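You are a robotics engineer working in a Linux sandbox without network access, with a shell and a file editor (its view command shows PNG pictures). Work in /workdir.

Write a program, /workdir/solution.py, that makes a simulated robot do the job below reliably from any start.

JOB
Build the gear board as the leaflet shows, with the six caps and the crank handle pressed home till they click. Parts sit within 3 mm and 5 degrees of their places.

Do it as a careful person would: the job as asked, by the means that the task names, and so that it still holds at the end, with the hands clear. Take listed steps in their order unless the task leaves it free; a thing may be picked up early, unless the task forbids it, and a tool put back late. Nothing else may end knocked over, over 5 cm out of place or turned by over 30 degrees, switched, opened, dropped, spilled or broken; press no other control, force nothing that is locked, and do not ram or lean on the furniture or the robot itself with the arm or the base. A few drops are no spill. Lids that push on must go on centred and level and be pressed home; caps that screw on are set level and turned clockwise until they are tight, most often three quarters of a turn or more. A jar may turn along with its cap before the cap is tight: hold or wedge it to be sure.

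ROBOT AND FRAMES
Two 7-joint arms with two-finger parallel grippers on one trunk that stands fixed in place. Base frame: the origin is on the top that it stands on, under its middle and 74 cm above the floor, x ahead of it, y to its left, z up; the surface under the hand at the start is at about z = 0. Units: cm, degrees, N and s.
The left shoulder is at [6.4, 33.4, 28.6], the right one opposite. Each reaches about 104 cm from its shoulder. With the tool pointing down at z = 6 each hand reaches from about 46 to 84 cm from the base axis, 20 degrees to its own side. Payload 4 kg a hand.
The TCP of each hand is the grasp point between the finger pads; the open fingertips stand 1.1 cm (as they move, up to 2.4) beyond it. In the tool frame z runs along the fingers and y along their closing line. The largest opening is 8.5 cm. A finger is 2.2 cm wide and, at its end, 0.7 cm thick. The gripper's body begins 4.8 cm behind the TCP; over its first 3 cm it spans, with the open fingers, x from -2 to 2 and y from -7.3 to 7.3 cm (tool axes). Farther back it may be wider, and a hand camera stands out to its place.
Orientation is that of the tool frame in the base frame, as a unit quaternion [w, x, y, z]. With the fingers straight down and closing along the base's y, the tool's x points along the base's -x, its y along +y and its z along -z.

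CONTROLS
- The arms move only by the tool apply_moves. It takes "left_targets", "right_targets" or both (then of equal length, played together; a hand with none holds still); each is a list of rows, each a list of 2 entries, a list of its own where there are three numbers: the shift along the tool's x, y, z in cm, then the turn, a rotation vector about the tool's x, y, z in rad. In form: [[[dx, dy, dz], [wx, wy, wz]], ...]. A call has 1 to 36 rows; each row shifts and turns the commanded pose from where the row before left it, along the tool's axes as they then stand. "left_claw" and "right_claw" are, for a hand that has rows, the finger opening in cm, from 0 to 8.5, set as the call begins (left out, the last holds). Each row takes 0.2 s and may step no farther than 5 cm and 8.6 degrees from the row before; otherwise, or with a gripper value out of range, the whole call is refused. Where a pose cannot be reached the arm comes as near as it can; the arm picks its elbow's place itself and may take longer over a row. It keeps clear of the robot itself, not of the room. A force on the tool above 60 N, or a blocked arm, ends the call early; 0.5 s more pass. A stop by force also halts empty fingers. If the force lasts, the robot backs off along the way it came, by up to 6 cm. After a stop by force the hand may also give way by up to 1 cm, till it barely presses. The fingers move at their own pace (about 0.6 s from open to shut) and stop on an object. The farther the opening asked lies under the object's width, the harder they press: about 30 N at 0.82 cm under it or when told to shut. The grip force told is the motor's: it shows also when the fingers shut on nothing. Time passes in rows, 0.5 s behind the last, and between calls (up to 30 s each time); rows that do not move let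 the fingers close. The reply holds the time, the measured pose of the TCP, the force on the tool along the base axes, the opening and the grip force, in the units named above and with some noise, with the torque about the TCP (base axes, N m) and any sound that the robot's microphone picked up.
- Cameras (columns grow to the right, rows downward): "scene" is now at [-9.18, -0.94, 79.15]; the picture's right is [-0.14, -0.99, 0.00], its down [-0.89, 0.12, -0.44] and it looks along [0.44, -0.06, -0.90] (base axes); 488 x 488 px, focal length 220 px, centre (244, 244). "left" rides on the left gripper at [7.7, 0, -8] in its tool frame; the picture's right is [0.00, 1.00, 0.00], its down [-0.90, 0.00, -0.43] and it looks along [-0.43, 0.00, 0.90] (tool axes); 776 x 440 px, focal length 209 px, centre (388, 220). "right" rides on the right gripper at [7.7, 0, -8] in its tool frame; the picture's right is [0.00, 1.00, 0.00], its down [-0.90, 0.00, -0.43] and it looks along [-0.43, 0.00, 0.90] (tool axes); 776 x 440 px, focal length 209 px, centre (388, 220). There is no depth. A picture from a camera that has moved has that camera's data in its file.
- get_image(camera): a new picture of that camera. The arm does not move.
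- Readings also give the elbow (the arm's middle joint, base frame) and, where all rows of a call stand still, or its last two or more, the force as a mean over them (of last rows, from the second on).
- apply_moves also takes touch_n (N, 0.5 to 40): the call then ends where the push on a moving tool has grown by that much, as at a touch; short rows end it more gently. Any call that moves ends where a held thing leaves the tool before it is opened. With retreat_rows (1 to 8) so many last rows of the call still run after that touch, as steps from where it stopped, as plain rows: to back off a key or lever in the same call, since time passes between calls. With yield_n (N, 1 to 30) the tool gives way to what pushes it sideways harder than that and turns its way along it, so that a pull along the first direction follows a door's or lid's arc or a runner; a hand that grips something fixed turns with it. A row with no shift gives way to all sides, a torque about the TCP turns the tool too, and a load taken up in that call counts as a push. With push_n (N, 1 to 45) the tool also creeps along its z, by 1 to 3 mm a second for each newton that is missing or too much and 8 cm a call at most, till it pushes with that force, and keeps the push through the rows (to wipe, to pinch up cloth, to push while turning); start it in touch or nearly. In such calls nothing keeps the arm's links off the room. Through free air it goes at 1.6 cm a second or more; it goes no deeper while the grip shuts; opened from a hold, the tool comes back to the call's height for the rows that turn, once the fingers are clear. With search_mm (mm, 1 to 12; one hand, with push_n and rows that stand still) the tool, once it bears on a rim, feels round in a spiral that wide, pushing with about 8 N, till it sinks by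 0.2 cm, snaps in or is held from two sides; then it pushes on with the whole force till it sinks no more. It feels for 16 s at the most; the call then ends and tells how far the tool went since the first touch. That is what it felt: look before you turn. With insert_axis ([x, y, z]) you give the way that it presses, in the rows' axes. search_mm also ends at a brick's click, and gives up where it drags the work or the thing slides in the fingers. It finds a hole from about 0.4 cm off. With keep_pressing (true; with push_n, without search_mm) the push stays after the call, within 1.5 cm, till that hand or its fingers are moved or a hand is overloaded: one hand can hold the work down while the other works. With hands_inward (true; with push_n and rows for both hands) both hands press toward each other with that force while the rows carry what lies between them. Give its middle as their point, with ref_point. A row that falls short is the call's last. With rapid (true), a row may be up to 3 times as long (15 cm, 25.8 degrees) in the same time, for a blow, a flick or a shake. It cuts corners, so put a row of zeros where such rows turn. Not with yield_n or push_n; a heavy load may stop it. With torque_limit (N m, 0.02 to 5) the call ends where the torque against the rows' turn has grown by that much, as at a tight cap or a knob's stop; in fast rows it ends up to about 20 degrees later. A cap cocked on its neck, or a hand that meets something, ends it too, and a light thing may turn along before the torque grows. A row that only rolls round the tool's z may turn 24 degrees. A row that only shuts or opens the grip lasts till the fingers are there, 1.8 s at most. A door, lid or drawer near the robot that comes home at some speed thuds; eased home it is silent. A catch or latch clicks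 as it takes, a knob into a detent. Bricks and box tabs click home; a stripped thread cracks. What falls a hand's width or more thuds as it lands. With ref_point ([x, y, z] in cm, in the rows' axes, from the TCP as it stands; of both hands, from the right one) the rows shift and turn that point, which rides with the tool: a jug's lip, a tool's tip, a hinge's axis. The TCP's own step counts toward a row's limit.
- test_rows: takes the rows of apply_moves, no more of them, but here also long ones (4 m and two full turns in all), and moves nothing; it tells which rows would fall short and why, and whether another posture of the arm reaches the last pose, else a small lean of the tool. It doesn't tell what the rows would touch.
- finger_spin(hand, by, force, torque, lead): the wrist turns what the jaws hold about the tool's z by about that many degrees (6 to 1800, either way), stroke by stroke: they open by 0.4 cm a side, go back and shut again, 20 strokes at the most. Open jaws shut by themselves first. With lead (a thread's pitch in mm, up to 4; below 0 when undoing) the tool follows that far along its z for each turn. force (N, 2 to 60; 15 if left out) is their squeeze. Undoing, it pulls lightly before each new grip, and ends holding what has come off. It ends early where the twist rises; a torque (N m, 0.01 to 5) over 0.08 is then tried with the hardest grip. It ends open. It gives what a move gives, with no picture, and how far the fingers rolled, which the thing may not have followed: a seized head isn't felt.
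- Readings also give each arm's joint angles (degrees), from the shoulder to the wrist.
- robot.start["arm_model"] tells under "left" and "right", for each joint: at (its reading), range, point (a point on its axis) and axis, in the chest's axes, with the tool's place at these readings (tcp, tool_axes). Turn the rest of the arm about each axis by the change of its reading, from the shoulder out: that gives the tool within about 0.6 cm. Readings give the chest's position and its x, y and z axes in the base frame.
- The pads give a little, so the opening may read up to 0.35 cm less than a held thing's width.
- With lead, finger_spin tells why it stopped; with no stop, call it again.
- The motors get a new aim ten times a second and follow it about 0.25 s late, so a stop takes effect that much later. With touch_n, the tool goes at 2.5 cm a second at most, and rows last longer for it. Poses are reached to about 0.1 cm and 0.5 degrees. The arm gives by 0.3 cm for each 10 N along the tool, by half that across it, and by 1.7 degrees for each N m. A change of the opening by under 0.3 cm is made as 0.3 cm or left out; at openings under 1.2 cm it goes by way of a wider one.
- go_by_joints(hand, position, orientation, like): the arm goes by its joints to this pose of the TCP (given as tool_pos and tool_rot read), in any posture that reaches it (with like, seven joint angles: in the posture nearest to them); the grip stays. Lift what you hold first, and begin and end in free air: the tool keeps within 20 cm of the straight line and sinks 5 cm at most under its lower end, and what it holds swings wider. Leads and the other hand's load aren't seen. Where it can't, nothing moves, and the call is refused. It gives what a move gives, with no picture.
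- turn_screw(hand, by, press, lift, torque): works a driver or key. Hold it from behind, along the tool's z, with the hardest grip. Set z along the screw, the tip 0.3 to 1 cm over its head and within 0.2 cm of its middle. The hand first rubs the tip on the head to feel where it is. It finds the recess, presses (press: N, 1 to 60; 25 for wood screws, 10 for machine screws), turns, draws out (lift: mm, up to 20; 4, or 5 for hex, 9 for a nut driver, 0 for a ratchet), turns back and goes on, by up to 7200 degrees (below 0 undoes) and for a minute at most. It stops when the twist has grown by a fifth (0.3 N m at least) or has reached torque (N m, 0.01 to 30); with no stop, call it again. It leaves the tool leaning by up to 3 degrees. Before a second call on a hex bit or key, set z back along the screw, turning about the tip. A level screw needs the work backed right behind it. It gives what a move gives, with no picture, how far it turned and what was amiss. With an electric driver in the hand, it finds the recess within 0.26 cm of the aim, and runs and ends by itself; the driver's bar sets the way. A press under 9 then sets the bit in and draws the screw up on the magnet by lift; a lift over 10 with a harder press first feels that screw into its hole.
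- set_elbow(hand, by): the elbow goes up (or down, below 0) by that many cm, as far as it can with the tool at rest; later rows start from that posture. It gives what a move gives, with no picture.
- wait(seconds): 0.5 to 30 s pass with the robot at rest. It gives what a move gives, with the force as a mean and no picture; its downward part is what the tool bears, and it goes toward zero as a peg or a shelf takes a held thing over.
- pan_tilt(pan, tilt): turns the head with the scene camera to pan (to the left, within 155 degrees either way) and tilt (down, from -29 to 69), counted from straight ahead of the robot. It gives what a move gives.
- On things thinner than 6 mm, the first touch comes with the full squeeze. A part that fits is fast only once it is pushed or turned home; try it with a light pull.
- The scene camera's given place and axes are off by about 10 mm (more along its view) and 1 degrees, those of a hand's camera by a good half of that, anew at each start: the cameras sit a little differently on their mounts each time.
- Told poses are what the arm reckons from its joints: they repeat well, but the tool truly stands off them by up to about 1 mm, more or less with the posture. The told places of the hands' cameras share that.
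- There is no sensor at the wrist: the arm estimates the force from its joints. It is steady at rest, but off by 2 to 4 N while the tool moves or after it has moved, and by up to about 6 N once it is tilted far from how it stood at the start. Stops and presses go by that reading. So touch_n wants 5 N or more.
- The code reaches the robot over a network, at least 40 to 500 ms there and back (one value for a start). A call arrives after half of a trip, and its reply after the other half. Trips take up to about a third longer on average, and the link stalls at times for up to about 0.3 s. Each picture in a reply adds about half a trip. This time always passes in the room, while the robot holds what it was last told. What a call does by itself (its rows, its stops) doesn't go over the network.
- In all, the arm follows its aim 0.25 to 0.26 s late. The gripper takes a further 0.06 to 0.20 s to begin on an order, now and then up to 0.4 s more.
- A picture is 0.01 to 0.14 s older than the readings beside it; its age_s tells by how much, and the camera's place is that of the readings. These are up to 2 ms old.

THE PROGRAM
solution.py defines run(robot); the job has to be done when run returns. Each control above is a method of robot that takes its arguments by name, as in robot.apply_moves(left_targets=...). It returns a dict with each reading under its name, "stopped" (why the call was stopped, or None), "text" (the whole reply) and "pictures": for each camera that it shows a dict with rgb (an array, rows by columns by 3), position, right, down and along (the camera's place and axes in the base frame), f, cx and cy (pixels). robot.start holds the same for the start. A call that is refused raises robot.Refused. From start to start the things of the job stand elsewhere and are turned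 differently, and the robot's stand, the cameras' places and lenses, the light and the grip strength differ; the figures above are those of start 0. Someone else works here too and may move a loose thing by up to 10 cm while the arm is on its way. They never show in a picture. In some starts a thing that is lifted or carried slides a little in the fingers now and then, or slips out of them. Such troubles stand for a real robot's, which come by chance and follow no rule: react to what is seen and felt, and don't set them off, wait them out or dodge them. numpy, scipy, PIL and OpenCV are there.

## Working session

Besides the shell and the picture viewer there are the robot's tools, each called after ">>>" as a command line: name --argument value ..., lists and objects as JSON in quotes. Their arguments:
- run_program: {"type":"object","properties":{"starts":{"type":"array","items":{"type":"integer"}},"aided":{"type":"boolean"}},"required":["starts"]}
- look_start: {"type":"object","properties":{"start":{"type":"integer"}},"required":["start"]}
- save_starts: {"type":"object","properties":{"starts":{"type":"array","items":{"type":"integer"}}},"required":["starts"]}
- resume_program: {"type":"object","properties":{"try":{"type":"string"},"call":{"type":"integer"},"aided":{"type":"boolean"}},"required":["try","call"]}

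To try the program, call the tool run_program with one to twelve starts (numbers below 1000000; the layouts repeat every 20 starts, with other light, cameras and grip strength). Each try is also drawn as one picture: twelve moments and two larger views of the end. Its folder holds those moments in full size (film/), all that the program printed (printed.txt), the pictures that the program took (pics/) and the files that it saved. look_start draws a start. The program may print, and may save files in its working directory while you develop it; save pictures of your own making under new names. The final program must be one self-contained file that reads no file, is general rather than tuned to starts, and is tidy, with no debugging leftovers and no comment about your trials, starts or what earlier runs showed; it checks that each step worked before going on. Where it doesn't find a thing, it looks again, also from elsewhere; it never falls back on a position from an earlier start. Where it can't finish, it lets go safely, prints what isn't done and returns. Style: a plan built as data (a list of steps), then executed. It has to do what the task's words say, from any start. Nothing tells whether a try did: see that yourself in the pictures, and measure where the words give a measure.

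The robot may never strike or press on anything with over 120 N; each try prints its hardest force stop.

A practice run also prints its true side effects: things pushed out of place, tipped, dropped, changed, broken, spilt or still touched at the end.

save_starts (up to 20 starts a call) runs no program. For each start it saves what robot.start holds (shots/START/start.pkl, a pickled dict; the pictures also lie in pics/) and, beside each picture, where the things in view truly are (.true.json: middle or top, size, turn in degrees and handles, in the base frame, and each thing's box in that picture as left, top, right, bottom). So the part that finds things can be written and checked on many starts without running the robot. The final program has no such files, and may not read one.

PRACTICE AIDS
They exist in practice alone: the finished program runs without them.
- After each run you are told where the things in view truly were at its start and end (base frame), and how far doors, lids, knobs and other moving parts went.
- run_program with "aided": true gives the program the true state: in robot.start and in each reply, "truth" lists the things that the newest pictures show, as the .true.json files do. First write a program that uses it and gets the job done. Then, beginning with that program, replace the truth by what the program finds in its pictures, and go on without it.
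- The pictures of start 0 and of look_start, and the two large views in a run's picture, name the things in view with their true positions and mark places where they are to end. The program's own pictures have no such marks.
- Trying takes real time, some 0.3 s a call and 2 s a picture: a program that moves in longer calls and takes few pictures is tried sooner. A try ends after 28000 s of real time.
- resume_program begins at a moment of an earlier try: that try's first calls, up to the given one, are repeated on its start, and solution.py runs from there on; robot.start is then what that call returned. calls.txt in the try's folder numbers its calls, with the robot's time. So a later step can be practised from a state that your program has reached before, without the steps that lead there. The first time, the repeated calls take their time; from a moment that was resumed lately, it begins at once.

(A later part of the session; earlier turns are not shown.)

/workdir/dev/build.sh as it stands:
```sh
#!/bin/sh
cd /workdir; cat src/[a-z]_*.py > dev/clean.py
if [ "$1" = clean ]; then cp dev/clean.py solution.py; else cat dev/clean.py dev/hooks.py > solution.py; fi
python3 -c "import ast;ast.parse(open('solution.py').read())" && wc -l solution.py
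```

>>> run_program --starts '[112,113,114,115,116,117,118,119,120,121,126,130]'

```text
start 112: the program ran to its end; ended at 911 s after 403 calls; force stops 1, the hardest at 60 N; side effects: none; picture: runs/023_start112/film.png
truly, at the start (base frame, cm): gear board middle [30.0, 11.3, 3.0], turned -90.0 degrees; blue gear middle [37.8, 39.1, 1.7], turned -80.0 degrees; yellow gear middle [36.3, 50.2, 1.7], turned -43.0 degrees; green gear middle [39.5, -13.2, 1.7], turned -16.0 degrees; red gear middle [26.1, 36.0, 1.7], turned 31.0 degrees; purple gear middle [26.6, -13.0, 1.7], turned 58.0 degrees; orange gear middle [24.6, 47.4, 1.7], turned 105.0 degrees; peg cap middle [29.9, -20.7, 1.2], turned -135.0 degrees; peg cap middle [29.9, -26.5, 1.2], turned -135.0 degrees; peg cap middle [35.5, -20.7, 1.2], turned -135.0 degrees; peg cap middle [35.5, -26.5, 1.2], turned -135.0 degrees; crank handle middle [41.0, -26.2, 3.3], turned -135.0 degrees; leaflet middle [57.0, 11.3, 13.3], turned -90.0 degrees; grey cap tray middle [32.5, -19.2, 0.8], turned -90.0 degrees; grey gear tray middle [31.0, 42.9, 0.7], turned -80.0 degrees
truly, at the end (base frame, cm): gear board middle [30.0, 11.3, 3.0], turned -90.0 degrees; blue gear middle [27.8, 21.1, 3.7], turned 168.0 degrees; yellow gear middle [32.3, 17.1, 3.7], turned -129.0 degrees; green gear middle [29.9, 12.5, 3.7], turned -6.0 degrees; red gear middle [33.4, 8.1, 3.7], turned -17.0 degrees; purple gear middle [29.3, 5.6, 3.7], turned 67.0 degrees; orange gear middle [27.7, 0.8, 3.7], turned 77.0 degrees; peg cap middle [29.9, 12.5, 5.9], turned -123.0 degrees; peg cap middle [29.2, 5.6, 5.9], turned 178.0 degrees; peg cap middle [27.8, 21.1, 5.9], turned -135.0 degrees; peg cap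 middle [33.4, 8.1, 5.9], turned 177.0 degrees; peg cap middle [32.3, 17.0, 5.9], turned -159.0 degrees; peg cap middle [27.7, 0.7, 5.9], turned -88.0 degrees; crank handle middle [25.2, 21.7, 5.2], turned 167.0 degrees; grey gear tray middle [31.0, 42.9, 0.7], turned -80.0 degrees; grey cap tray middle [32.5, -19.2, 0.8], turned -90.0 degrees
press cap of the blue gear: stopped in row 10 (left hand): the force on the tool passed its limit at 60 N (the readings are from after the stop); the commanded pose is now the measured one
The cap of the blue gear is pressed fully down, but no click was heard.
The gear board is built.

start 113: the program ran to its end; ended at 991 s after 395 calls; force stops 0; side effects: none; picture: runs/023_start113/film.png
truly, at the start (base frame, cm): gear board middle [26.4, -20.5, 3.0], turned -90.0 degrees; blue gear middle [34.8, 5.1, 1.7], turned -88.0 degrees; yellow gear middle [34.9, 16.4, 1.7], turned -51.0 degrees; green gear middle [36.0, -45.0, 1.7], turned -16.0 degrees; red gear middle [22.8, 3.7, 1.7], turned 23.0 degrees; purple gear middle [23.0, -44.8, 1.7], turned 58.0 degrees; orange gear middle [22.9, 15.3, 1.7], turned 97.0 degrees; peg cap middle [20.8, -52.5, 1.2], turned -135.0 degrees; peg cap middle [20.8, -58.3, 1.2], turned -135.0 degrees; peg cap middle [26.4, -52.5, 1.2], turned -135.0 degrees; peg cap middle [26.4, -58.3, 1.2], turned -135.0 degrees; peg cap middle [32.0, -52.5, 1.2], turned -135.0 degrees; peg cap middle [32.0, -58.3, 1.2], turned -135.0 degrees; crank handle middle [37.5, -58.0, 3.3], turned -135.0 degrees; leaflet middle [53.5, -20.5, 13.3], turned -90.0 degrees; grey cap tray middle [29.0, -51.0, 0.8], turned -90.0 degrees
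truly, at the end (base frame, cm): gear board middle [26.4, -20.5, 3.0], turned -90.0 degrees; blue gear middle [24.3, -10.7, 3.7], turned 169.0 degrees; yellow gear middle [28.8, -14.8, 3.7], turned -86.0 degrees; green gear middle [26.4, -19.3, 3.7], turned 24.0 degrees; red gear middle [29.8, -23.7, 3.7], turned 163.0 degrees; purple gear middle [25.7, -26.2, 3.7], turned 107.0 degrees; orange gear middle [24.2, -31.1, 3.7], turned 174.0 degrees; peg cap middle [26.4, -19.3, 5.9], turned -63.0 degrees; peg cap middle [24.2, -31.1, 5.9], turned -63.0 degrees; peg cap middle [24.2, -10.7, 5.9], turned -52.0 degrees; peg cap middle [29.8, -23.7, 5.9], turned -63.0 degrees; peg cap middle [28.8, -14.8, 5.9], turned -63.0 degrees; peg cap middle [25.7, -26.3, 6.0], turned -75.0 degrees; crank handle middle [21.7, -10.2, 5.2], turned -145.0 degrees; grey cap tray middle [29.0, -51.1, 0.8], turned -90.0 degrees; grey gear tray middle [28.6, 9.9, 0.7], turned -88.0 degrees
truly, parts that move: swing speed dial turns from 0 (shut) to 120 (open) degrees: 0 at the start, 0 to 0 on the way, 0 at the end
The gear board is built.

start 114: the program ran to its end; ended at 899 s after 437 calls; force stops 0; side effects: none; picture: runs/023_start114/film.png
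truly, at the start (base frame, cm): gear board middle [30.0, -9.9, 3.0], turned -90.0 degrees; blue gear middle [36.8, 17.6, 1.7], turned -84.0 degrees; yellow gear middle [36.2, 28.8, 1.7], turned -47.0 degrees; green gear middle [39.5, -34.4, 1.7], turned -16.0 degrees; red gear middle [25.0, 15.4, 1.7], turned 27.0 degrees; purple gear middle [26.6, -34.2, 1.7], turned 58.0 degrees; orange gear middle [24.3, 27.0, 1.7], turned 101.0 degrees; peg cap middle [24.3, -41.9, 1.2], turned -135.0 degrees; peg cap middle [24.3, -47.7, 1.2], turned -135.0 degrees; peg cap middle [29.9, -41.9, 1.2], turned -135.0 degrees; peg cap middle [29.9, -47.7, 1.2], turned -135.0 degrees; peg cap middle [35.5, -41.9, 1.2], turned -135.0 degrees; peg cap middle [35.5, -47.7, 1.2], turned -135.0 degrees; crank handle middle [41.0, -47.4, 3.3], turned -135.0 degrees; leaflet middle [57.4, -8.0, 13.3], turned -90.0 degrees; grey cap tray middle [32.5, -40.4, 0.8], turned -90.0 degrees
truly, at the end (base frame, cm): gear board middle [30.0, -9.9, 3.0], turned -90.0 degrees; blue gear middle [27.8, -0.1, 3.7], turned 170.0 degrees; yellow gear middle [32.3, -4.2, 3.7], turned -131.0 degrees; green gear middle [29.9, -8.6, 3.7], turned 24.0 degrees; red gear middle [33.3, -13.1, 3.7], turned 18.0 degrees; purple gear middle [29.3, -15.7, 3.7], turned 26.0 degrees; orange gear middle [27.6, -20.5, 3.7], turned 142.0 degrees; peg cap middle [29.9, -8.7, 5.9], turned -65.0 degrees; peg cap middle [27.7, -20.5, 5.9], turned -64.0 degrees; peg cap middle [27.8, -0.1, 5.9], turned -64.0 degrees; peg cap middle [33.4, -13.1, 6.0], turned -75.0 degrees; peg cap middle [32.3, -4.2, 5.9], turned -76.0 degrees; peg cap middle [29.2, -15.7, 5.9], turned -78.0 degrees; grey cap tray middle [32.5, -40.4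, 0.8], turned -90.0 degrees; grey gear tray middle [30.4, 22.0, 0.7], turned -84.0 degrees
fit orange gear: the orange gear is no longer where it was
The gear board is built.

start 115: the program ran to its end; ended at 881 s after 394 calls; force stops 0; side effects: none; picture: runs/023_start115/film.png
truly, at the start (base frame, cm): gear board middle [30.0, -9.9, 3.0], turned -90.0 degrees; blue gear middle [39.0, 19.4, 1.7], turned -78.0 degrees; yellow gear middle [37.2, 30.5, 1.7], turned -41.0 degrees; green gear middle [39.5, -34.4, 1.7], turned -16.0 degrees; red gear middle [27.5, 15.9, 1.7], turned 33.0 degrees; purple gear middle [26.6, -34.2, 1.7], turned 58.0 degrees; orange gear middle [25.6, 27.3, 1.7], turned 107.0 degrees; peg cap middle [24.3, -41.9, 1.2], turned -135.0 degrees; peg cap middle [24.3, -47.7, 1.2], turned -135.0 degrees; peg cap middle [29.9, -41.9, 1.2], turned -135.0 degrees; peg cap middle [29.9, -47.7, 1.2], turned -135.0 degrees; peg cap middle [35.5, -41.9, 1.2], turned -135.0 degrees; peg cap middle [35.5, -47.7, 1.2], turned -135.0 degrees; crank handle middle [41.0, -47.4, 3.3], turned -135.0 degrees; leaflet middle [57.0, -9.7, 13.3], turned -87.0 degrees; grey cap tray middle [32.5, -40.4, 0.8], turned -90.0 degrees
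truly, at the end (base frame, cm): gear board middle [30.0, -9.9, 3.0], turned -90.0 degrees; blue gear middle [27.8, -0.1, 3.7], turned 170.0 degrees; yellow gear middle [32.3, -4.2, 3.7], turned -130.0 degrees; green gear middle [29.9, -8.7, 3.7], turned 23.0 degrees; red gear middle [33.4, -13.1, 3.7], turned 19.0 degrees; purple gear middle [29.3, -15.6, 3.7], turned 26.0 degrees; orange gear middle [27.7, -20.5, 3.7], turned 141.0 degrees; peg cap middle [32.3, -4.2, 5.9], turned -63.0 degrees; peg cap middle [27.7, -20.5, 5.9], turned -63.0 degrees; peg cap middle [27.8, -0.1, 5.9], turned -63.0 degrees; peg cap middle [33.4, -13.1, 5.9], turned -75.0 degrees; peg cap middle [29.9, -8.7, 5.9], turned -76.0 degrees; peg cap middle [29.3, -15.7, 5.9], turned -75.0 degrees; grey cap tray middle [32.5, -40.4, 0.8], turned -90.0 degrees; grey gear tray middle [32.1, 23.1, 0.7], turned -78.0 degrees
The gear board is built.

start 116: the program ran to its end; ended at 887 s after 427 calls; force stops 0; side effects: none; picture: runs/023_start116/film.png
truly, at the start (base frame, cm): gear board middle [30.0, 11.3, 3.0], turned -90.0 degrees; blue gear middle [38.3, 37.7, 1.7], turned -85.0 degrees; yellow gear middle [37.8, 48.9, 1.7], turned -48.0 degrees; green gear middle [39.5, -13.2, 1.7], turned -16.0 degrees; red gear middle [26.4, 35.7, 1.7], turned 26.0 degrees; purple gear middle [26.6, -13.0, 1.7], turned 58.0 degrees; orange gear middle [25.9, 47.3, 1.7], turned 100.0 degrees; peg cap middle [24.3, -20.7, 1.2], turned -135.0 degrees; peg cap middle [24.3, -26.5, 1.2], turned -135.0 degrees; peg cap middle [29.9, -20.7, 1.2], turned -135.0 degrees; peg cap middle [29.9, -26.5, 1.2], turned -135.0 degrees; peg cap middle [35.5, -20.7, 1.2], turned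 -135.0 degrees; peg cap middle [35.5, -26.5, 1.2], turned -135.0 degrees; crank handle middle [41.0, -26.2, 3.3], turned -135.0 degrees; leaflet middle [57.0, 11.3, 13.3], turned -90.0 degrees; grey cap tray middle [32.5, -19.2, 0.8], turned -90.0 degrees
truly, at the end (base frame, cm): gear board middle [29.9, 11.3, 3.0], turned -90.0 degrees; blue gear middle [27.7, 21.1, 3.7], turned 170.0 degrees; yellow gear middle [32.3, 17.1, 3.7], turned -131.0 degrees; green gear middle [29.9, 12.5, 3.7], turned -7.0 degrees; red gear middle [33.3, 8.2, 3.7], turned -53.0 degrees; purple gear middle [29.2, 5.6, 3.7], turned 66.0 degrees; orange gear middle [27.6, 0.8, 3.7], turned 77.0 degrees; peg cap middle [29.8, 12.5, 5.9], turned -123.0 degrees; peg cap middle [27.6, 0.7, 5.9], turned -99.0 degrees; peg cap middle [27.7, 21.1, 5.9], turned -135.0 degrees; peg cap middle [33.3, 8.1, 5.9], turned 177.0 degrees; peg cap middle [32.2, 17.0, 6.0], turned -159.0 degrees; peg cap middle [29.2, 5.6, 5.9], turned 81.0 degrees; crank handle middle [25.2, 21.6, 5.2], turned 167.0 degrees; grey gear tray middle [31.9, 42.2, 0.7], turned -85.0 degrees; grey cap tray middle [32.5, -19.2, 0.8], turned -90.0 degrees
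fit cap of the purple gear: the cap is no longer where it was
The gear board is built.

start 117: the program ran to its end; ended at 819 s after 418 calls; force stops 0; side effects: none; picture: runs/023_start117/film.png
truly, at the start (base frame, cm): gear board middle [30.0, -9.9, 3.0], turned -90.0 degrees; blue gear middle [39.8, 17.7, 1.7], turned -87.0 degrees; yellow gear middle [39.6, 28.9, 1.7], turned -50.0 degrees; green gear middle [39.5, -34.4, 1.7], turned -16.0 degrees; red gear middle [27.9, 16.0, 1.7], turned 24.0 degrees; purple gear middle [26.6, -34.2, 1.7], turned 58.0 degrees; orange gear middle [27.7, 27.5, 1.7], turned 98.0 degrees; peg cap middle [24.3, -41.9, 1.2], turned -135.0 degrees; peg cap middle [24.3, -47.7, 1.2], turned -135.0 degrees; peg cap middle [29.9, -41.9, 1.2], turned -135.0 degrees; peg cap middle [29.9, -47.7, 1.2], turned -135.0 degrees; peg cap middle [35.5, -41.9, 1.2], turned -135.0 degrees; peg cap middle [35.5, -47.7, 1.2], turned -135.0 degrees; crank handle middle [41.0, -47.4, 3.3], turned -135.0 degrees; leaflet middle [57.0, -9.9, 13.3], turned -90.0 degrees; grey cap tray middle [32.5, -40.4, 0.8], turned -90.0 degrees
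truly, at the end (base frame, cm): gear board middle [30.0, -9.9, 3.0], turned -90.0 degrees; blue gear middle [27.8, -0.1, 3.7], turned 170.0 degrees; yellow gear middle [32.3, -4.2, 3.7], turned -131.0 degrees; green gear middle [29.9, -8.7, 3.7], turned 22.0 degrees; red gear middle [33.4, -13.1, 3.7], turned 129.0 degrees; purple gear middle [29.3, -15.6, 3.7], turned 27.0 degrees; orange gear middle [27.6, -20.5, 3.7], turned 109.0 degrees; peg cap middle [32.3, -4.2, 5.9], turned -64.0 degrees; peg cap middle [27.7, -20.5, 5.9], turned -63.0 degrees; peg cap middle [27.8, -0.1, 5.9], turned -65.0 degrees; peg cap middle [33.4, -13.1, 5.9], turned -75.0 degrees; peg cap middle [29.9, -8.7, 5.9], turned -75.0 degrees; peg cap middle [29.3, -15.7, 5.9], turned -75.0 degrees; grey cap tray middle [32.5, -40.4, 0.8], turned -90.0 degrees; grey gear tray middle [33.5, 22.3, 0.7], turned -87.0 degrees
The gear board is built.

start 118: the program ran to its end; ended at 794 s after 398 calls; force stops 1, the hardest at 60 N; side effects: none; picture: runs/023_start118/film.png
truly, at the start (base frame, cm): gear board middle [30.0, 11.3, 3.0], turned -90.0 degrees; blue gear middle [38.5, 36.9, 1.7], turned -90.0 degrees; yellow gear middle [39.0, 48.1, 1.7], turned -53.0 degrees; green gear middle [39.5, -13.2, 1.7], turned -16.0 degrees; red gear middle [26.5, 35.9, 1.7], turned 21.0 degrees; purple gear middle [26.6, -13.0, 1.7], turned 58.0 degrees; orange gear middle [27.0, 47.4, 1.7], turned 95.0 degrees; peg cap middle [24.3, -20.7, 1.2], turned -135.0 degrees; peg cap middle [24.3, -26.5, 1.2], turned -135.0 degrees; peg cap middle [29.9, -20.7, 1.2], turned -135.0 degrees; peg cap middle [29.9, -26.5, 1.2], turned -135.0 degrees; peg cap middle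 [35.5, -20.7, 1.2], turned -135.0 degrees; peg cap middle [35.5, -26.5, 1.2], turned -135.0 degrees; crank handle middle [41.0, -26.2, 3.3], turned -135.0 degrees; leaflet middle [57.0, 11.3, 13.3], turned -90.0 degrees; grey cap tray middle [32.5, -19.2, 0.8], turned -90.0 degrees
truly, at the end (base frame, cm): gear board middle [30.0, 11.3, 3.0], turned -90.0 degrees; blue gear middle [27.8, 21.1, 3.7], turned 170.0 degrees; yellow gear middle [32.4, 17.0, 3.7], turned -129.0 degrees; green gear middle [29.9, 12.6, 3.7], turned -6.0 degrees; red gear middle [33.3, 8.1, 3.7], turned -53.0 degrees; purple gear middle [29.3, 5.6, 3.7], turned 67.0 degrees; orange gear middle [27.7, 0.7, 3.7], turned 77.0 degrees; peg cap middle [29.9, 12.5, 5.9], turned -123.0 degrees; peg cap middle [27.7, 0.7, 5.9], turned -159.0 degrees; peg cap middle [27.8, 21.1, 5.9], turned -135.0 degrees; peg cap middle [33.4, 8.1, 5.9], turned 177.0 degrees; peg cap middle [32.3, 17.0, 5.9], turned -158.0 degrees; peg cap middle [29.3, 5.5, 5.9], turned 94.0 degrees; crank handle middle [25.3, 21.5, 5.2], turned 131.0 degrees; grey gear tray middle [32.5, 41.9, 0.7], turned -90.0 degrees
press cap of the blue gear: stopped in row 9 (left hand): the force on the tool passed its limit at 60 N (the readings are from after the stop); the commanded pose is now the measured one
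The cap of the blue gear is pressed fully down, but no click was heard.
The gear board is built.

start 119: the program ran to its end; ended at 787 s after 397 calls; force stops 0; side effects: none; picture: runs/023_start119/film.png
truly, at the start (base frame, cm): gear board middle [30.0, 11.3, 3.0], turned -90.0 degrees; blue gear middle [38.5, 36.9, 1.7], turned -90.0 degrees; yellow gear middle [39.0, 48.1, 1.7], turned -53.0 degrees; green gear middle [39.5, -13.2, 1.7], turned -16.0 degrees; red gear middle [26.5, 35.9, 1.7], turned 21.0 degrees; purple gear middle [26.6, -13.0, 1.7], turned 58.0 degrees; orange gear middle [27.0, 47.4, 1.7], turned 95.0 degrees; peg cap middle [24.3, -20.7, 1.2], turned -135.0 degrees; peg cap middle [24.3, -26.5, 1.2], turned -135.0 degrees; peg cap middle [29.9, -20.7, 1.2], turned -135.0 degrees; peg cap middle [29.9, -26.5, 1.2], turned -135.0 degrees; peg cap middle [35.5, -20.7, 1.2], turned -135.0 degrees; peg cap middle [35.5, -26.5, 1.2], turned -135.0 degrees; crank handle middle [41.0, -26.2, 3.3], turned -135.0 degrees; leaflet middle [57.0, 11.3, 13.3], turned -90.0 degrees; grey cap tray middle [32.5, -19.2, 0.8], turned -90.0 degrees
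truly, at the end (base frame, cm): gear board middle [30.0, 11.3, 3.0], turned -90.0 degrees; blue gear middle [27.8, 21.1, 3.7], turned 170.0 degrees; yellow gear middle [32.3, 17.0, 3.7], turned -174.0 degrees; green gear middle [30.0, 12.6, 3.7], turned -6.0 degrees; red gear middle [33.4, 8.1, 3.7], turned -54.0 degrees; purple gear middle [29.2, 5.6, 3.7], turned 67.0 degrees; orange gear middle [27.7, 0.8, 3.7], turned 77.0 degrees; peg cap middle [29.9, 12.5, 5.9], turned -123.0 degrees; peg cap middle [27.7, 0.7, 5.9], turned -159.0 degrees; peg cap middle [27.8, 21.1, 5.9], turned -135.0 degrees; peg cap middle [33.4, 8.1, 5.9], turned 176.0 degrees; peg cap middle [32.3, 17.0, 5.9], turned -159.0 degrees; peg cap middle [29.3, 5.5, 5.9], turned 93.0 degrees; crank handle middle [25.3, 21.6, 5.2], turned 130.0 degrees; grey gear tray middle [32.5, 41.9, 0.7], turned -90.0 degrees
The gear board is built.

start 120: the program ran to its end; ended at 889 s after 432 calls; force stops 0; side effects: none; picture: runs/023_start120/film.png
truly, at the start (base frame, cm): gear board middle [30.0, -9.9, 3.0], turned -90.0 degrees; blue gear middle [36.6, 18.5, 1.7], turned -84.0 degrees; yellow gear middle [36.0, 29.7, 1.7], turned -47.0 degrees; green gear middle [39.2, -34.3, 1.7], turned -17.0 degrees; red gear middle [24.7, 16.3, 1.7], turned 27.0 degrees; purple gear middle [26.3, -33.8, 1.7], turned 57.0 degrees; orange gear middle [24.1, 27.9, 1.7], turned 101.0 degrees; peg cap middle [29.5, -41.6, 1.2], turned -136.0 degrees; peg cap middle [29.3, -47.4, 1.2], turned -136.0 degrees; peg cap middle [35.1, -41.7, 1.2], turned -136.0 degrees; peg cap middle [34.9, -47.5, 1.2], turned -136.0 degrees; crank handle middle [40.4, -47.4, 3.3], turned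 -136.0 degrees; leaflet middle [57.0, -9.9, 13.3], turned -90.0 degrees; grey cap tray middle [32.1, -40.2, 0.8], turned -91.0 degrees
truly, at the end (base frame, cm): gear board middle [30.0, -9.9, 3.0], turned -90.0 degrees; blue gear middle [27.9, -0.1, 3.7], turned 171.0 degrees; yellow gear middle [32.3, -4.2, 3.7], turned -131.0 degrees; green gear middle [29.9, -8.7, 3.7], turned 23.0 degrees; red gear middle [33.4, -13.2, 3.7], turned 127.0 degrees; purple gear middle [29.4, -15.6, 3.7], turned 27.0 degrees; orange gear middle [27.6, -20.5, 3.7], turned 111.0 degrees; peg cap middle [32.3, -4.2, 5.9], turned -64.0 degrees; peg cap middle [27.7, -20.5, 5.9], turned -64.0 degrees; peg cap middle [33.4, -13.1, 5.9], turned -78.0 degrees; peg cap middle [29.9, -8.7, 5.9], turned -77.0 degrees; peg cap middle [29.3, -15.7, 5.9], turned -81.0 degrees; grey cap tray middle [32.0, -40.2, 0.8], turned -91.0 degrees; grey gear tray middle [30.1, 22.9, 0.7], turned -84.0 degrees
The gear board is built.

start 121: the program ran to its end; ended at 842 s after 398 calls; force stops 0; side effects: none; picture: runs/023_start121/film.png
truly, at the start (base frame, cm): gear board middle [26.4, -20.5, 3.0], turned -90.0 degrees; blue gear middle [35.0, 5.0, 1.7], turned -90.0 degrees; yellow gear middle [35.5, 16.2, 1.7], turned -53.0 degrees; green gear middle [36.0, -45.1, 1.7], turned -16.0 degrees; red gear middle [23.0, 4.0, 1.7], turned 21.0 degrees; purple gear middle [23.0, -44.8, 1.7], turned 58.0 degrees; orange gear middle [23.5, 15.6, 1.7], turned 95.0 degrees; peg cap middle [20.8, -52.6, 1.2], turned -135.0 degrees; peg cap middle [20.8, -58.4, 1.2], turned -135.0 degrees; peg cap middle [26.4, -52.6, 1.2], turned -135.0 degrees; peg cap middle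 [26.4, -58.4, 1.2], turned -135.0 degrees; peg cap middle [32.0, -52.6, 1.2], turned -135.0 degrees; peg cap middle [32.0, -58.4, 1.2], turned -135.0 degrees; crank handle middle [37.5, -58.1, 3.3], turned -135.0 degrees; leaflet middle [53.5, -20.5, 13.3], turned -90.0 degrees; grey gear tray middle [29.0, 10.0, 0.7], turned -90.0 degrees
truly, at the end (base frame, cm): gear board middle [26.4, -20.5, 3.0], turned -90.0 degrees; blue gear middle [24.3, -10.7, 3.7], turned 168.0 degrees; yellow gear middle [28.7, -14.8, 3.7], turned -85.0 degrees; green gear middle [26.3, -19.2, 3.7], turned 24.0 degrees; red gear middle [29.9, -23.7, 3.7], turned 164.0 degrees; purple gear middle [25.7, -26.3, 3.7], turned 106.0 degrees; orange gear middle [24.1, -31.1, 3.7], turned 175.0 degrees; peg cap middle [28.7, -14.8, 5.9], turned -63.0 degrees; peg cap middle [24.1, -31.1, 5.9], turned -63.0 degrees; peg cap middle [24.2, -10.7, 5.9], turned -50.0 degrees; peg cap middle [29.8, -23.7, 5.9], turned -63.0 degrees; peg cap middle [26.4, -19.3, 5.9], turned -63.0 degrees; peg cap middle [25.7, -26.3, 5.9], turned -75.0 degrees; crank handle middle [21.7, -10.2, 5.2], turned -145.0 degrees; grey cap tray middle [29.0, -51.1, 0.8], turned -90.0 degrees; grey gear tray middle [29.0, 10.0, 0.7], turned -90.0 degrees
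truly, parts that move: swing speed dial turns from 0 (shut) to 120 (open) degrees: 0 at the start, 0 to 0 on the way, 0 at the end
The gear board is built.

start 126: the program ran to its end; ended at 883 s after 419 calls; force stops 0; side effects: none; picture: runs/023_start126/film.png
truly, at the start (base frame, cm): gear board middle [30.0, -9.9, 3.0], turned -90.0 degrees; blue gear middle [36.7, 15.2, 1.7], turned -85.0 degrees; yellow gear middle [36.3, 26.4, 1.7], turned -48.0 degrees; green gear middle [39.5, -34.4, 1.7], turned -16.0 degrees; red gear middle [24.8, 13.2, 1.7], turned 26.0 degrees; purple gear middle [26.6, -34.2, 1.7], turned 58.0 degrees; orange gear middle [24.4, 24.8, 1.7], turned 100.0 degrees; peg cap middle [24.3, -41.9, 1.2], turned -135.0 degrees; peg cap middle [24.3, -47.7, 1.2], turned -135.0 degrees; peg cap middle [29.9, -41.9, 1.2], turned -135.0 degrees; peg cap middle [29.9, -47.7, 1.2], turned -135.0 degrees; peg cap middle [35.5, -41.9, 1.2], turned -135.0 degrees; peg cap middle [35.5, -47.7, 1.2], turned -135.0 degrees; crank handle middle [41.0, -47.4, 3.3], turned -135.0 degrees; leaflet middle [57.0, -9.9, 13.3], turned -90.0 degrees; grey cap tray middle [32.5, -40.4, 0.8], turned -90.0 degrees
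truly, at the end (base frame, cm): gear board middle [30.0, -9.9, 3.0], turned -90.0 degrees; blue gear middle [27.8, -0.1, 3.7], turned 168.0 degrees; yellow gear middle [32.3, -4.2, 3.7], turned -84.0 degrees; green gear middle [30.0, -8.7, 3.7], turned 24.0 degrees; red gear middle [33.4, -13.1, 3.7], turned 19.0 degrees; purple gear middle [29.3, -15.6, 3.7], turned 26.0 degrees; orange gear middle [27.6, -20.5, 3.7], turned 142.0 degrees; peg cap middle [29.9, -8.7, 5.9], turned -63.0 degrees; peg cap middle [27.7, -20.5, 5.9], turned -64.0 degrees; peg cap middle [27.8, -0.1, 5.9], turned -64.0 degrees; peg cap middle [33.4, -13.1, 5.9], turned -77.0 degrees; peg cap middle [32.3, -4.2, 5.9], turned -75.0 degrees; peg cap middle [29.3, -15.7, 5.9], turned -75.0 degrees; grey cap tray middle [32.5, -40.5, 0.8], turned -90.0 degrees; grey gear tray middle [30.3, 19.7, 0.7], turned -85.0 degrees
fit yellow gear: the fingers missed the yellow gear
The gear board is built.

start 130: the program ran to its end; ended at 920 s after 414 calls; force stops 0; side effects: none; picture: runs/023_start130/film.png
truly, at the start (base frame, cm): gear board middle [26.4, -20.5, 3.0], turned -90.0 degrees; blue gear middle [33.1, 5.8, 1.7], turned -84.0 degrees; yellow gear middle [32.4, 17.0, 1.7], turned -47.0 degrees; green gear middle [36.0, -45.0, 1.7], turned -16.0 degrees; red gear middle [21.2, 3.7, 1.7], turned 27.0 degrees; purple gear middle [23.0, -44.8, 1.7], turned 58.0 degrees; orange gear middle [20.6, 15.2, 1.7], turned 101.0 degrees; peg cap middle [20.8, -52.5, 1.2], turned -135.0 degrees; peg cap middle [20.8, -58.3, 1.2], turned -135.0 degrees; peg cap middle [26.4, -52.5, 1.2], turned -135.0 degrees; peg cap middle [26.4, -58.3, 1.2], turned -135.0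 degrees; peg cap middle [32.0, -52.5, 1.2], turned -135.0 degrees; peg cap middle [32.0, -58.3, 1.2], turned -135.0 degrees; crank handle middle [37.5, -58.0, 3.3], turned -135.0 degrees; leaflet middle [53.1, -19.5, 13.3], turned -92.0 degrees; grey gear tray middle [26.6, 10.2, 0.7], turned -84.0 degrees
truly, at the end (base frame, cm): gear board middle [26.5, -20.5, 3.0], turned -90.0 degrees; blue gear middle [24.2, -10.7, 3.7], turned 170.0 degrees; yellow gear middle [28.8, -14.8, 3.7], turned -87.0 degrees; green gear middle [26.4, -19.3, 3.7], turned 24.0 degrees; red gear middle [29.8, -23.7, 3.7], turned 163.0 degrees; purple gear middle [25.7, -26.2, 3.7], turned 107.0 degrees; orange gear middle [24.1, -31.1, 3.7], turned 175.0 degrees; peg cap middle [26.4, -19.3, 5.9], turned -63.0 degrees; peg cap middle [24.2, -31.1, 5.9], turned -60.0 degrees; peg cap middle [24.3, -10.7, 5.9], turned -51.0 degrees; peg cap middle [29.8, -23.7, 5.9], turned -63.0 degrees; peg cap middle [28.8, -14.8, 5.9], turned -63.0 degrees; peg cap middle [25.7, -26.3, 5.9], turned -75.0 degrees; crank handle middle [21.7, -10.3, 5.2], turned -150.0 degrees; grey cap tray middle [29.0, -51.0, 0.8], turned -90.0 degrees; grey gear tray middle [26.6, 10.2, 0.7], turned -84.0 degrees
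truly, parts that move: swing speed dial turns from 0 (shut) to 120 (open) degrees: 0 at the start, 0 to 0 on the way, 0 at the end
The gear board is built.
```

```bash
cd /workdir && cat dev/hooks.py | head -120; cat dev/clk.py; cat dev/resume_hook.py | head -60
```

```text
# ================= development hooks =================
import builtins as _bi, pickle as _pk, time as _tm, traceback as _tb
np.set_printoptions(precision=2, suppress=True, linewidth=200)
_S = dict(t=0, truth=[], log=[], n=0)
class _Rob:
    def __init__(s, r): s._r = r; s.start = r.start; s.Refused = r.Refused; _S['log'].append(('start', {}, _strip(r.start)))
    def __getattr__(s, n):
        def call(**kw):
            r = getattr(s._r, n)(**kw); _S['n'] += 1; _S['log'].append((n, kw, _strip(r))); _S['t'] = r.get('time_s', _S['t']); _S['r'] = r
            if r.get('truth'): _S['truth'] = r['truth']
            ex = [l for l in r['text'].split('\n') if any(w in l for w in ('heard', 'reach', 'leant', 'blocked', 'passed'))]
            if ex: _p('   !', [e[:150] for e in ex])
            return r
        return call
def _strip(r):
    r = dict(r); r['pictures'] = {k: {a: b for a, b in v.items() if a != 'rgb'} for k, v in r.get('pictures', {}).items()}; return r
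def _p(*a): print(f"[{_S['n']} {_S['t']:.0f}]", *a)
def _rv(T): return Rotation.from_matrix(T[:3, :3]).as_rotvec(degrees=True)
def _true(part, pose):
    n = 'peg cap' if part is CAP else part.name; c = carry(pose, [0, 0, part.height / 2]); ts = [t for t in _S['truth'] if t['name'] == n]
    if not ts: return ''
    t = min(ts, key=lambda t: length(t['centre'] - c)); return f"err {c - t['centre']} {wrap(bearing(pose[:3,0]) - t['yaw'], part.period) if part.period else 0:.1f} tilt {t['tilt']}"
def _wrap(cls, name):
    def deco(f):
        old = getattr(cls, name); setattr(cls, name, lambda s, *a, **k: f(old, s, *a, **k))
    return deco
_fit0 = fit
def fit(*a, **k): f = _fit0(*a, **k); _S['fit'] = f; return f
@_wrap(Job, 'adjust_camera')
def _(old, s, h, *a):
    r = old(s, h, *a)
    if a[2] < 9: _p('calib', h.name, round(r, 2), h.mount[:3, 3], s.board[:3, 3], round(bearing(s.board[:3, 0]), 2))
    return r
@_wrap(Job, 'survey')
def _(old, s, *a, **k):
    old(s, *a, **k); _p('survey', a[0][:2], [f"{i.part.name[:3]} {i.pose[0,3]:.0f},{i.pose[1,3]:.0f},{i.pose[2,3]:.1f},{lean_of(i.pose):.0f}" for i in s.loose])
@_wrap(Job, 'examine')
def _(old, s, part, pt):
    old(s, part, pt); i = s.loose[-1] if s.loose else None; _p('examine', part.name, pt, i and (i.part.name, i.pose[:3,3], i.pose[:3,2], _true(i.part, i.pose)))
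@_wrap(Job, 'take')
def _(old, s, item, way):
    old(s, item, way); h = s.hand; _p('TOOK', item.part.name, h.name, round(way.cost, 1), h.stance(h.pose)[[0,1,3,4]].round(), '->', h.stance(way.goal @ inverse(s.held))[[0,1,3,4]].round(), h.opening, _true(item.part, item.pose))
@_wrap(Hand, 'untwist')
def _(old, s, g):
    j = s.joints; old(s, g); _p('UNTWIST', s.name, j.round(), s.joints.round())
@_wrap(Job, 'sight_held')
def _(old, s, v):
    h0 = s.held; h = old(s, v); d = (v.tool @ h) @ inverse(v.tool @ h0); _S['hm'] = f"held {h[:3,3] - h0[:3,3]} rot {_rv(shift() @ inverse(v.tool) @ d @ v.tool).round(1)} m {_S['fit'].match:.2f}"; return h
@_wrap(Job, 'sight_seat')
def _(old, s, place):
    b0 = s.board; g = old(s, place); f = _S['fit']; _p('  aim', _S['hm'], f"board m {f.match:.2f} n {f.support} d {(s.board - b0)[:2,3]} z {f.pose[2,3]:.2f}", _true(place.part, s.hand.pose @ s.held)); return g
@_wrap(Hand, 'slide')
def _(old, s, goal, step=1.5, touch=None):
    r = old(s, goal, step, touch); _S.setdefault('sl', []).append((touch, r, s.pose, _S['r'][s.name + '_ft_force'])); return r
@_wrap(Job, 'insert')
def _(old, s, place, goal):
    _S['sl'] = []
    try: return old(s, place, goal)
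    finally: _p('  insert', ' '.join(f"{t or ''}{'' if r or not t else 'x'}{(p - goal)[:3,3]}".replace(' ', ',').replace(',,', ',') for t, r, p, F in _S['sl'][2:]))
@_wrap(Job, 'sight_placed')
def _(old, s, place, v):
    p = old(s, place, v)
    _p('  placed', place.name, None if p is None else f"{(p - place.seat)[:3,3]} {wrap(bearing((inverse(place.seat) @ p)[:3,0]), place.part.period) if place.part.period else 0:.1f} " + _true(place.part, s.board @ p), place.clicked); return p
@_wrap(Job, 'press')
def _(old, s, place):
    _S['sl'] = []
    try: return old(s, place)
    finally:
        if _S['sl']: _p('  press', s.hand.name, ' '.join(f"{t}{'' if r else 'x'}:{p[2,3] - FINGERTIP:.2f}/{F[2]:.0f}" for t, r, p, F in _S['sl'] if t), place.clicked)
@_wrap(Job, '__init__')
def _(old, s, *a): _S['job'] = s; old(s, *a)
@_wrap(Hand, 'look')
def _(old, h):
    import sys
    v = old(h); j = _S['job']; f = sys._getframe(1); names = []
    while f: names.append(f.f_code.co_name); f = f.f_back
    _S.setdefault('looks', []).append(dict(i=_S['n'], hand=h.name, tool=v.tool, opening=v.opening, mount=h.mount, cast=h.cast, table=h.table, board=j.board, layout=j.layout, why=[n for n in names if n[0] not in '_<'][:4], filled=[p.filled for p in j.places], held=j.held)); return v
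DROP = None
STOP = 0
if DROP is not None:
    _rng = np.random.default_rng(); _dropped = []
    @_wrap(Job, 'put_on')
    def _(old, s, place, goal):
        if place in _dropped or not DROP(place): return old(s, place, goal)
        _dropped.append(place); h = s.hand; f = _rng.uniform(0.1, 1.0); here = h.pose @ s.held
        mid = shift(*place_of(goal - here) * [f, f, 0]) @ here
        try: s.carry_over(mid)
        except Setback: pass
        h.send([h.pose] * 6, claw=4.5); h.look(); n = 'peg cap' if place.part is CAP else place.part.name
        ts = sorted([t for t in _S['truth'] if t['name'] == n], key=lambda t: length(t['centre'][:2] - mid[:2, 3]))[:1]
        print('DROP', place.name, round(f, 2), mid[:2, 3], [(t['centre'], t['tilt']) for t in ts]); s.source = s.held = None
        raise Setback('dropped')
    @_wrap(Job, 'perform')
    def _(old, s, action, place):
        if getattr(place, 'dead', 0): return
        try: old(s, action, place)
        except Setback as e: print('DEAD', e); place.dead = 1; s.release()
if STOP:
    @_wrap(Job, 'perform')
    def _(old, s, action, place):
        if s.places.index(place) < STOP // 2 and action != 'inspect': old(s, action, place)
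@_wrap(Job, 'withdraw')
def _(old, s):
    old(s)
for _n in ('perform', 'prepare'):
    @_wrap(Job, _n)
    def _(old, s, *a):
        try: return old(s, *a)
        except Setback: raise
        except Exception: print(_tb.format_exc()); raise
_run0 = run
def run(robot):
    t0 = _tm.process_time()
    try: _run0(_Rob(robot))
    except Exception: print(_tb.format_exc())
    finally:
        _pk.dump(_S['log'], open('log.pkl', 'wb')); _pk.dump(_S.get('looks'), open('looks.pkl', 'wb')); _p('cpu', round(_tm.process_time() - t0)); _bi.print('\n' * 3000, end='')
import sys,glob,pickle,collections,re
for d in sorted(glob.glob(f'runs/{sys.argv[1]}_start*')):
    L=pickle.load(open(d+'/log.pkl','rb')); h=[str(r.get('heard')) for n,kw,r in L if r.get('heard')]
    P=[l for l in open(d+'/printed.txt') if re.match('[a-zA-Z]',l)]
    print(d[5:],dict(collections.Counter(x[:40] for x in h)),[p.strip()[:70] for p in P if 'is built' not in p])

_run1 = run
@_wrap(Job, 'prepare')
def _(old, s):
    s.board = shift(30, -9.9); s.note_layout(); old(s)
def run(robot):
    st = dict(robot.wait(seconds=0.5)); st['arm_model'] = {'left': {'point': [[6.0, 33.0, -12.83]]}, 'right': {'point': [[6.0, -33.0, -12.83]]}}; st['head pan, tilt'] = [-6.7, 63.7]; st['chest position'] = [0.01, 0.01, 28.58]
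    st['pictures'] = {h: robot.get_image(camera=h)['pictures'][h] for h in ('left', 'right')}
    class R:
        start = st; Refused = robot.Refused
        def __getattr__(s, n): return getattr(robot, n)
    _run1(R())
```

```bash
cd /workdir && for s in 112 118; do echo == $s; grep -n -i 'stop\|force' runs/023_start$s/calls.txt | head -5; done; sed -n 205,250p runs/023_start118/calls.txt | cut -c1-160; for r in 018 019; do python3 dev/clk.py $r; done
```

```text
== 112
== 118
205 431.4 s apply_moves
206 432.8 s apply_moves
207 434.5 s apply_moves
208 440.0 s apply_moves
209 440.2 s get_image
210 442.5 s apply_moves
211 446.2 s apply_moves
212 446.4 s get_image
213 449.3 s apply_moves
214 450.8 s apply_moves
215 452.7 s apply_moves
216 457.7 s apply_moves
217 458.9 s apply_moves
218 459.1 s get_image
219 460.6 s apply_moves
220 461.9 s apply_moves
221 463.0 s apply_moves
222 465.6 s apply_moves
223 467.5 s apply_moves
224 469.0 s apply_moves
225 471.2 s apply_moves
226 471.4 s get_image
227 474.0 s apply_moves
228 474.3 s get_image
229 476.0 s apply_moves
230 477.1 s apply_moves
231 480.9 s apply_moves
232 484.1 s apply_moves
233 485.5 s apply_moves
234 487.1 s apply_moves
235 492.6 s apply_moves
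236 492.8 s get_image
237 495.1 s apply_moves
238 498.6 s apply_moves
239 498.8 s get_image
240 501.7 s apply_moves
241 503.5 s apply_moves
242 505.4 s apply_moves
243 509.9 s apply_moves
244 511.0 s apply_moves
245 511.2 s get_image
246 512.9 s apply_moves
247 514.2 s apply_moves
248 515.3 s apply_moves
249 518.1 s apply_moves
250 519.6 s apply_moves
018_start35 {'snap': 7} []
018_start37 {'snap': 7} ['fit cap of the blue gear: the cap is no longer where it was']
018_start38 {'snap': 7} []
018_start39 {'snap': 7} []
018_start40 {'snap': 7} []
018_start41 {'snap': 7} []
018_start42 {'snap': 7} []
018_start43 {'snap': 7} []
018_start44 {'snap': 7} ['fit orange gear: the orange gear is no longer where it was']
018_start45 {'snap': 7} []
018_start50 {'snap': 7} []
018_start56 {'snap': 7} ['fit cap of the purple gear: the cap is no longer where it was']
019_start60 {'snap': 7} ['fit yellow gear: the fingers missed the yellow gear']
019_start61 {'snap': 7} []
019_start62 {'snap': 7} []
019_start63 {'snap': 7} []
019_start64 {'snap': 7} []
019_start65 {'snap': 7} ['fit cap of the purple gear: the cap is no longer where it was']
019_start66 {'snap': 7} []
019_start67 {'snap': 7} []
019_start68 {'snap': 7} []
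019_start69 {'snap': 7} []
019_start70 {'snap': 7} ['fit blue gear: the blue gear is no longer where it was']
019_start71 {'snap': 7} []
```

```bash
cd /workdir && cp solution.py /tmp/solution_023.py && cp -r src /tmp/src_023 && dev/build.sh
```

```text
1685 solution.py
```

>>> run_program --starts '[112,118]' --aided true

```text
start 112: the program ran to its end; ended at 1000 s after 434 calls; force stops 0; side effects: none; picture: runs/024_start112/film.png
truly, at the start (base frame, cm): gear board middle [30.0, 11.3, 3.0], turned -90.0 degrees; blue gear middle [37.8, 39.1, 1.7], turned -80.0 degrees; yellow gear middle [36.3, 50.2, 1.7], turned -43.0 degrees; green gear middle [39.5, -13.2, 1.7], turned -16.0 degrees; red gear middle [26.1, 36.0, 1.7], turned 31.0 degrees; purple gear middle [26.6, -13.0, 1.7], turned 58.0 degrees; orange gear middle [24.6, 47.4, 1.7], turned 105.0 degrees; peg cap middle [29.9, -20.7, 1.2], turned -135.0 degrees; peg cap middle [29.9, -26.5, 1.2], turned -135.0 degrees; peg cap middle [35.5, -20.7, 1.2], turned -135.0 degrees; peg cap middle [35.5, -26.5, 1.2], turned -135.0 degrees; crank handle middle [41.0, -26.2, 3.3], turned -135.0 degrees; leaflet middle [57.0, 11.3, 13.3], turned -90.0 degrees; grey cap tray middle [32.5, -19.2, 0.8], turned -90.0 degrees; grey gear tray middle [31.0, 42.9, 0.7], turned -80.0 degrees
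truly, at the end (base frame, cm): gear board middle [30.0, 11.3, 3.0], turned -90.0 degrees; blue gear middle [27.8, 21.1, 3.7], turned 169.0 degrees; yellow gear middle [32.4, 17.1, 3.7], turned -173.0 degrees; green gear middle [30.0, 12.5, 3.7], turned -6.0 degrees; red gear middle [33.3, 8.1, 3.7], turned -17.0 degrees; purple gear middle [29.3, 5.6, 3.7], turned 66.0 degrees; orange gear middle [27.6, 0.7, 3.7], turned 77.0 degrees; peg cap middle [32.3, 17.0, 5.9], turned -123.0 degrees; peg cap middle [29.3, 5.5, 5.9], turned 177.0 degrees; peg cap middle [27.8, 21.1, 5.9], turned -136.0 degrees; peg cap middle [33.4, 8.1, 5.9], turned 177.0 degrees; peg cap middle [29.9, 12.5, 5.9], turned -158.0 degrees; peg cap middle [27.7, 0.7, 5.9], turned -87.0 degrees; crank handle middle [25.3, 21.6, 5.2], turned 167.0 degrees; grey gear tray middle [31.0, 42.9, 0.7], turned -80.0 degrees; grey cap tray middle [32.5, -19.2, 0.8], turned -90.0 degrees

start 118: the program ran to its end; ended at 788 s after 394 calls; force stops 0; side effects: none; picture: runs/024_start118/film.png
truly, at the start (base frame, cm): gear board middle [30.0, 11.3, 3.0], turned -90.0 degrees; blue gear middle [38.5, 36.9, 1.7], turned -90.0 degrees; yellow gear middle [39.0, 48.1, 1.7], turned -53.0 degrees; green gear middle [39.5, -13.2, 1.7], turned -16.0 degrees; red gear middle [26.5, 35.9, 1.7], turned 21.0 degrees; purple gear middle [26.6, -13.0, 1.7], turned 58.0 degrees; orange gear middle [27.0, 47.4, 1.7], turned 95.0 degrees; peg cap middle [24.3, -20.7, 1.2], turned -135.0 degrees; peg cap middle [24.3, -26.5, 1.2], turned -135.0 degrees; peg cap middle [29.9, -20.7, 1.2], turned -135.0 degrees; peg cap middle [29.9, -26.5, 1.2], turned -135.0 degrees; peg cap middle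 [35.5, -20.7, 1.2], turned -135.0 degrees; peg cap middle [35.5, -26.5, 1.2], turned -135.0 degrees; crank handle middle [41.0, -26.2, 3.3], turned -135.0 degrees; leaflet middle [57.0, 11.3, 13.3], turned -90.0 degrees; grey cap tray middle [32.5, -19.2, 0.8], turned -90.0 degrees
truly, at the end (base frame, cm): gear board middle [30.0, 11.3, 3.0], turned -90.0 degrees; blue gear middle [27.8, 21.1, 3.7], turned 168.0 degrees; yellow gear middle [32.4, 17.0, 3.7], turned -130.0 degrees; green gear middle [29.9, 12.5, 3.7], turned -7.0 degrees; red gear middle [33.4, 8.1, 3.7], turned -53.0 degrees; purple gear middle [29.3, 5.5, 3.7], turned 67.0 degrees; orange gear middle [27.7, 0.7, 3.7], turned 78.0 degrees; peg cap middle [29.9, 12.5, 5.9], turned -123.0 degrees; peg cap middle [27.7, 0.7, 5.9], turned -158.0 degrees; peg cap middle [27.8, 21.1, 5.9], turned -135.0 degrees; peg cap middle [33.4, 8.1, 5.9], turned 177.0 degrees; peg cap middle [32.3, 17.0, 5.9], turned -158.0 degrees; peg cap middle [29.3, 5.5, 5.9], turned 94.0 degrees; crank handle middle [25.3, 21.6, 5.2], turned 130.0 degrees; grey gear tray middle [32.5, 41.9, 0.7], turned -90.0 degrees
```

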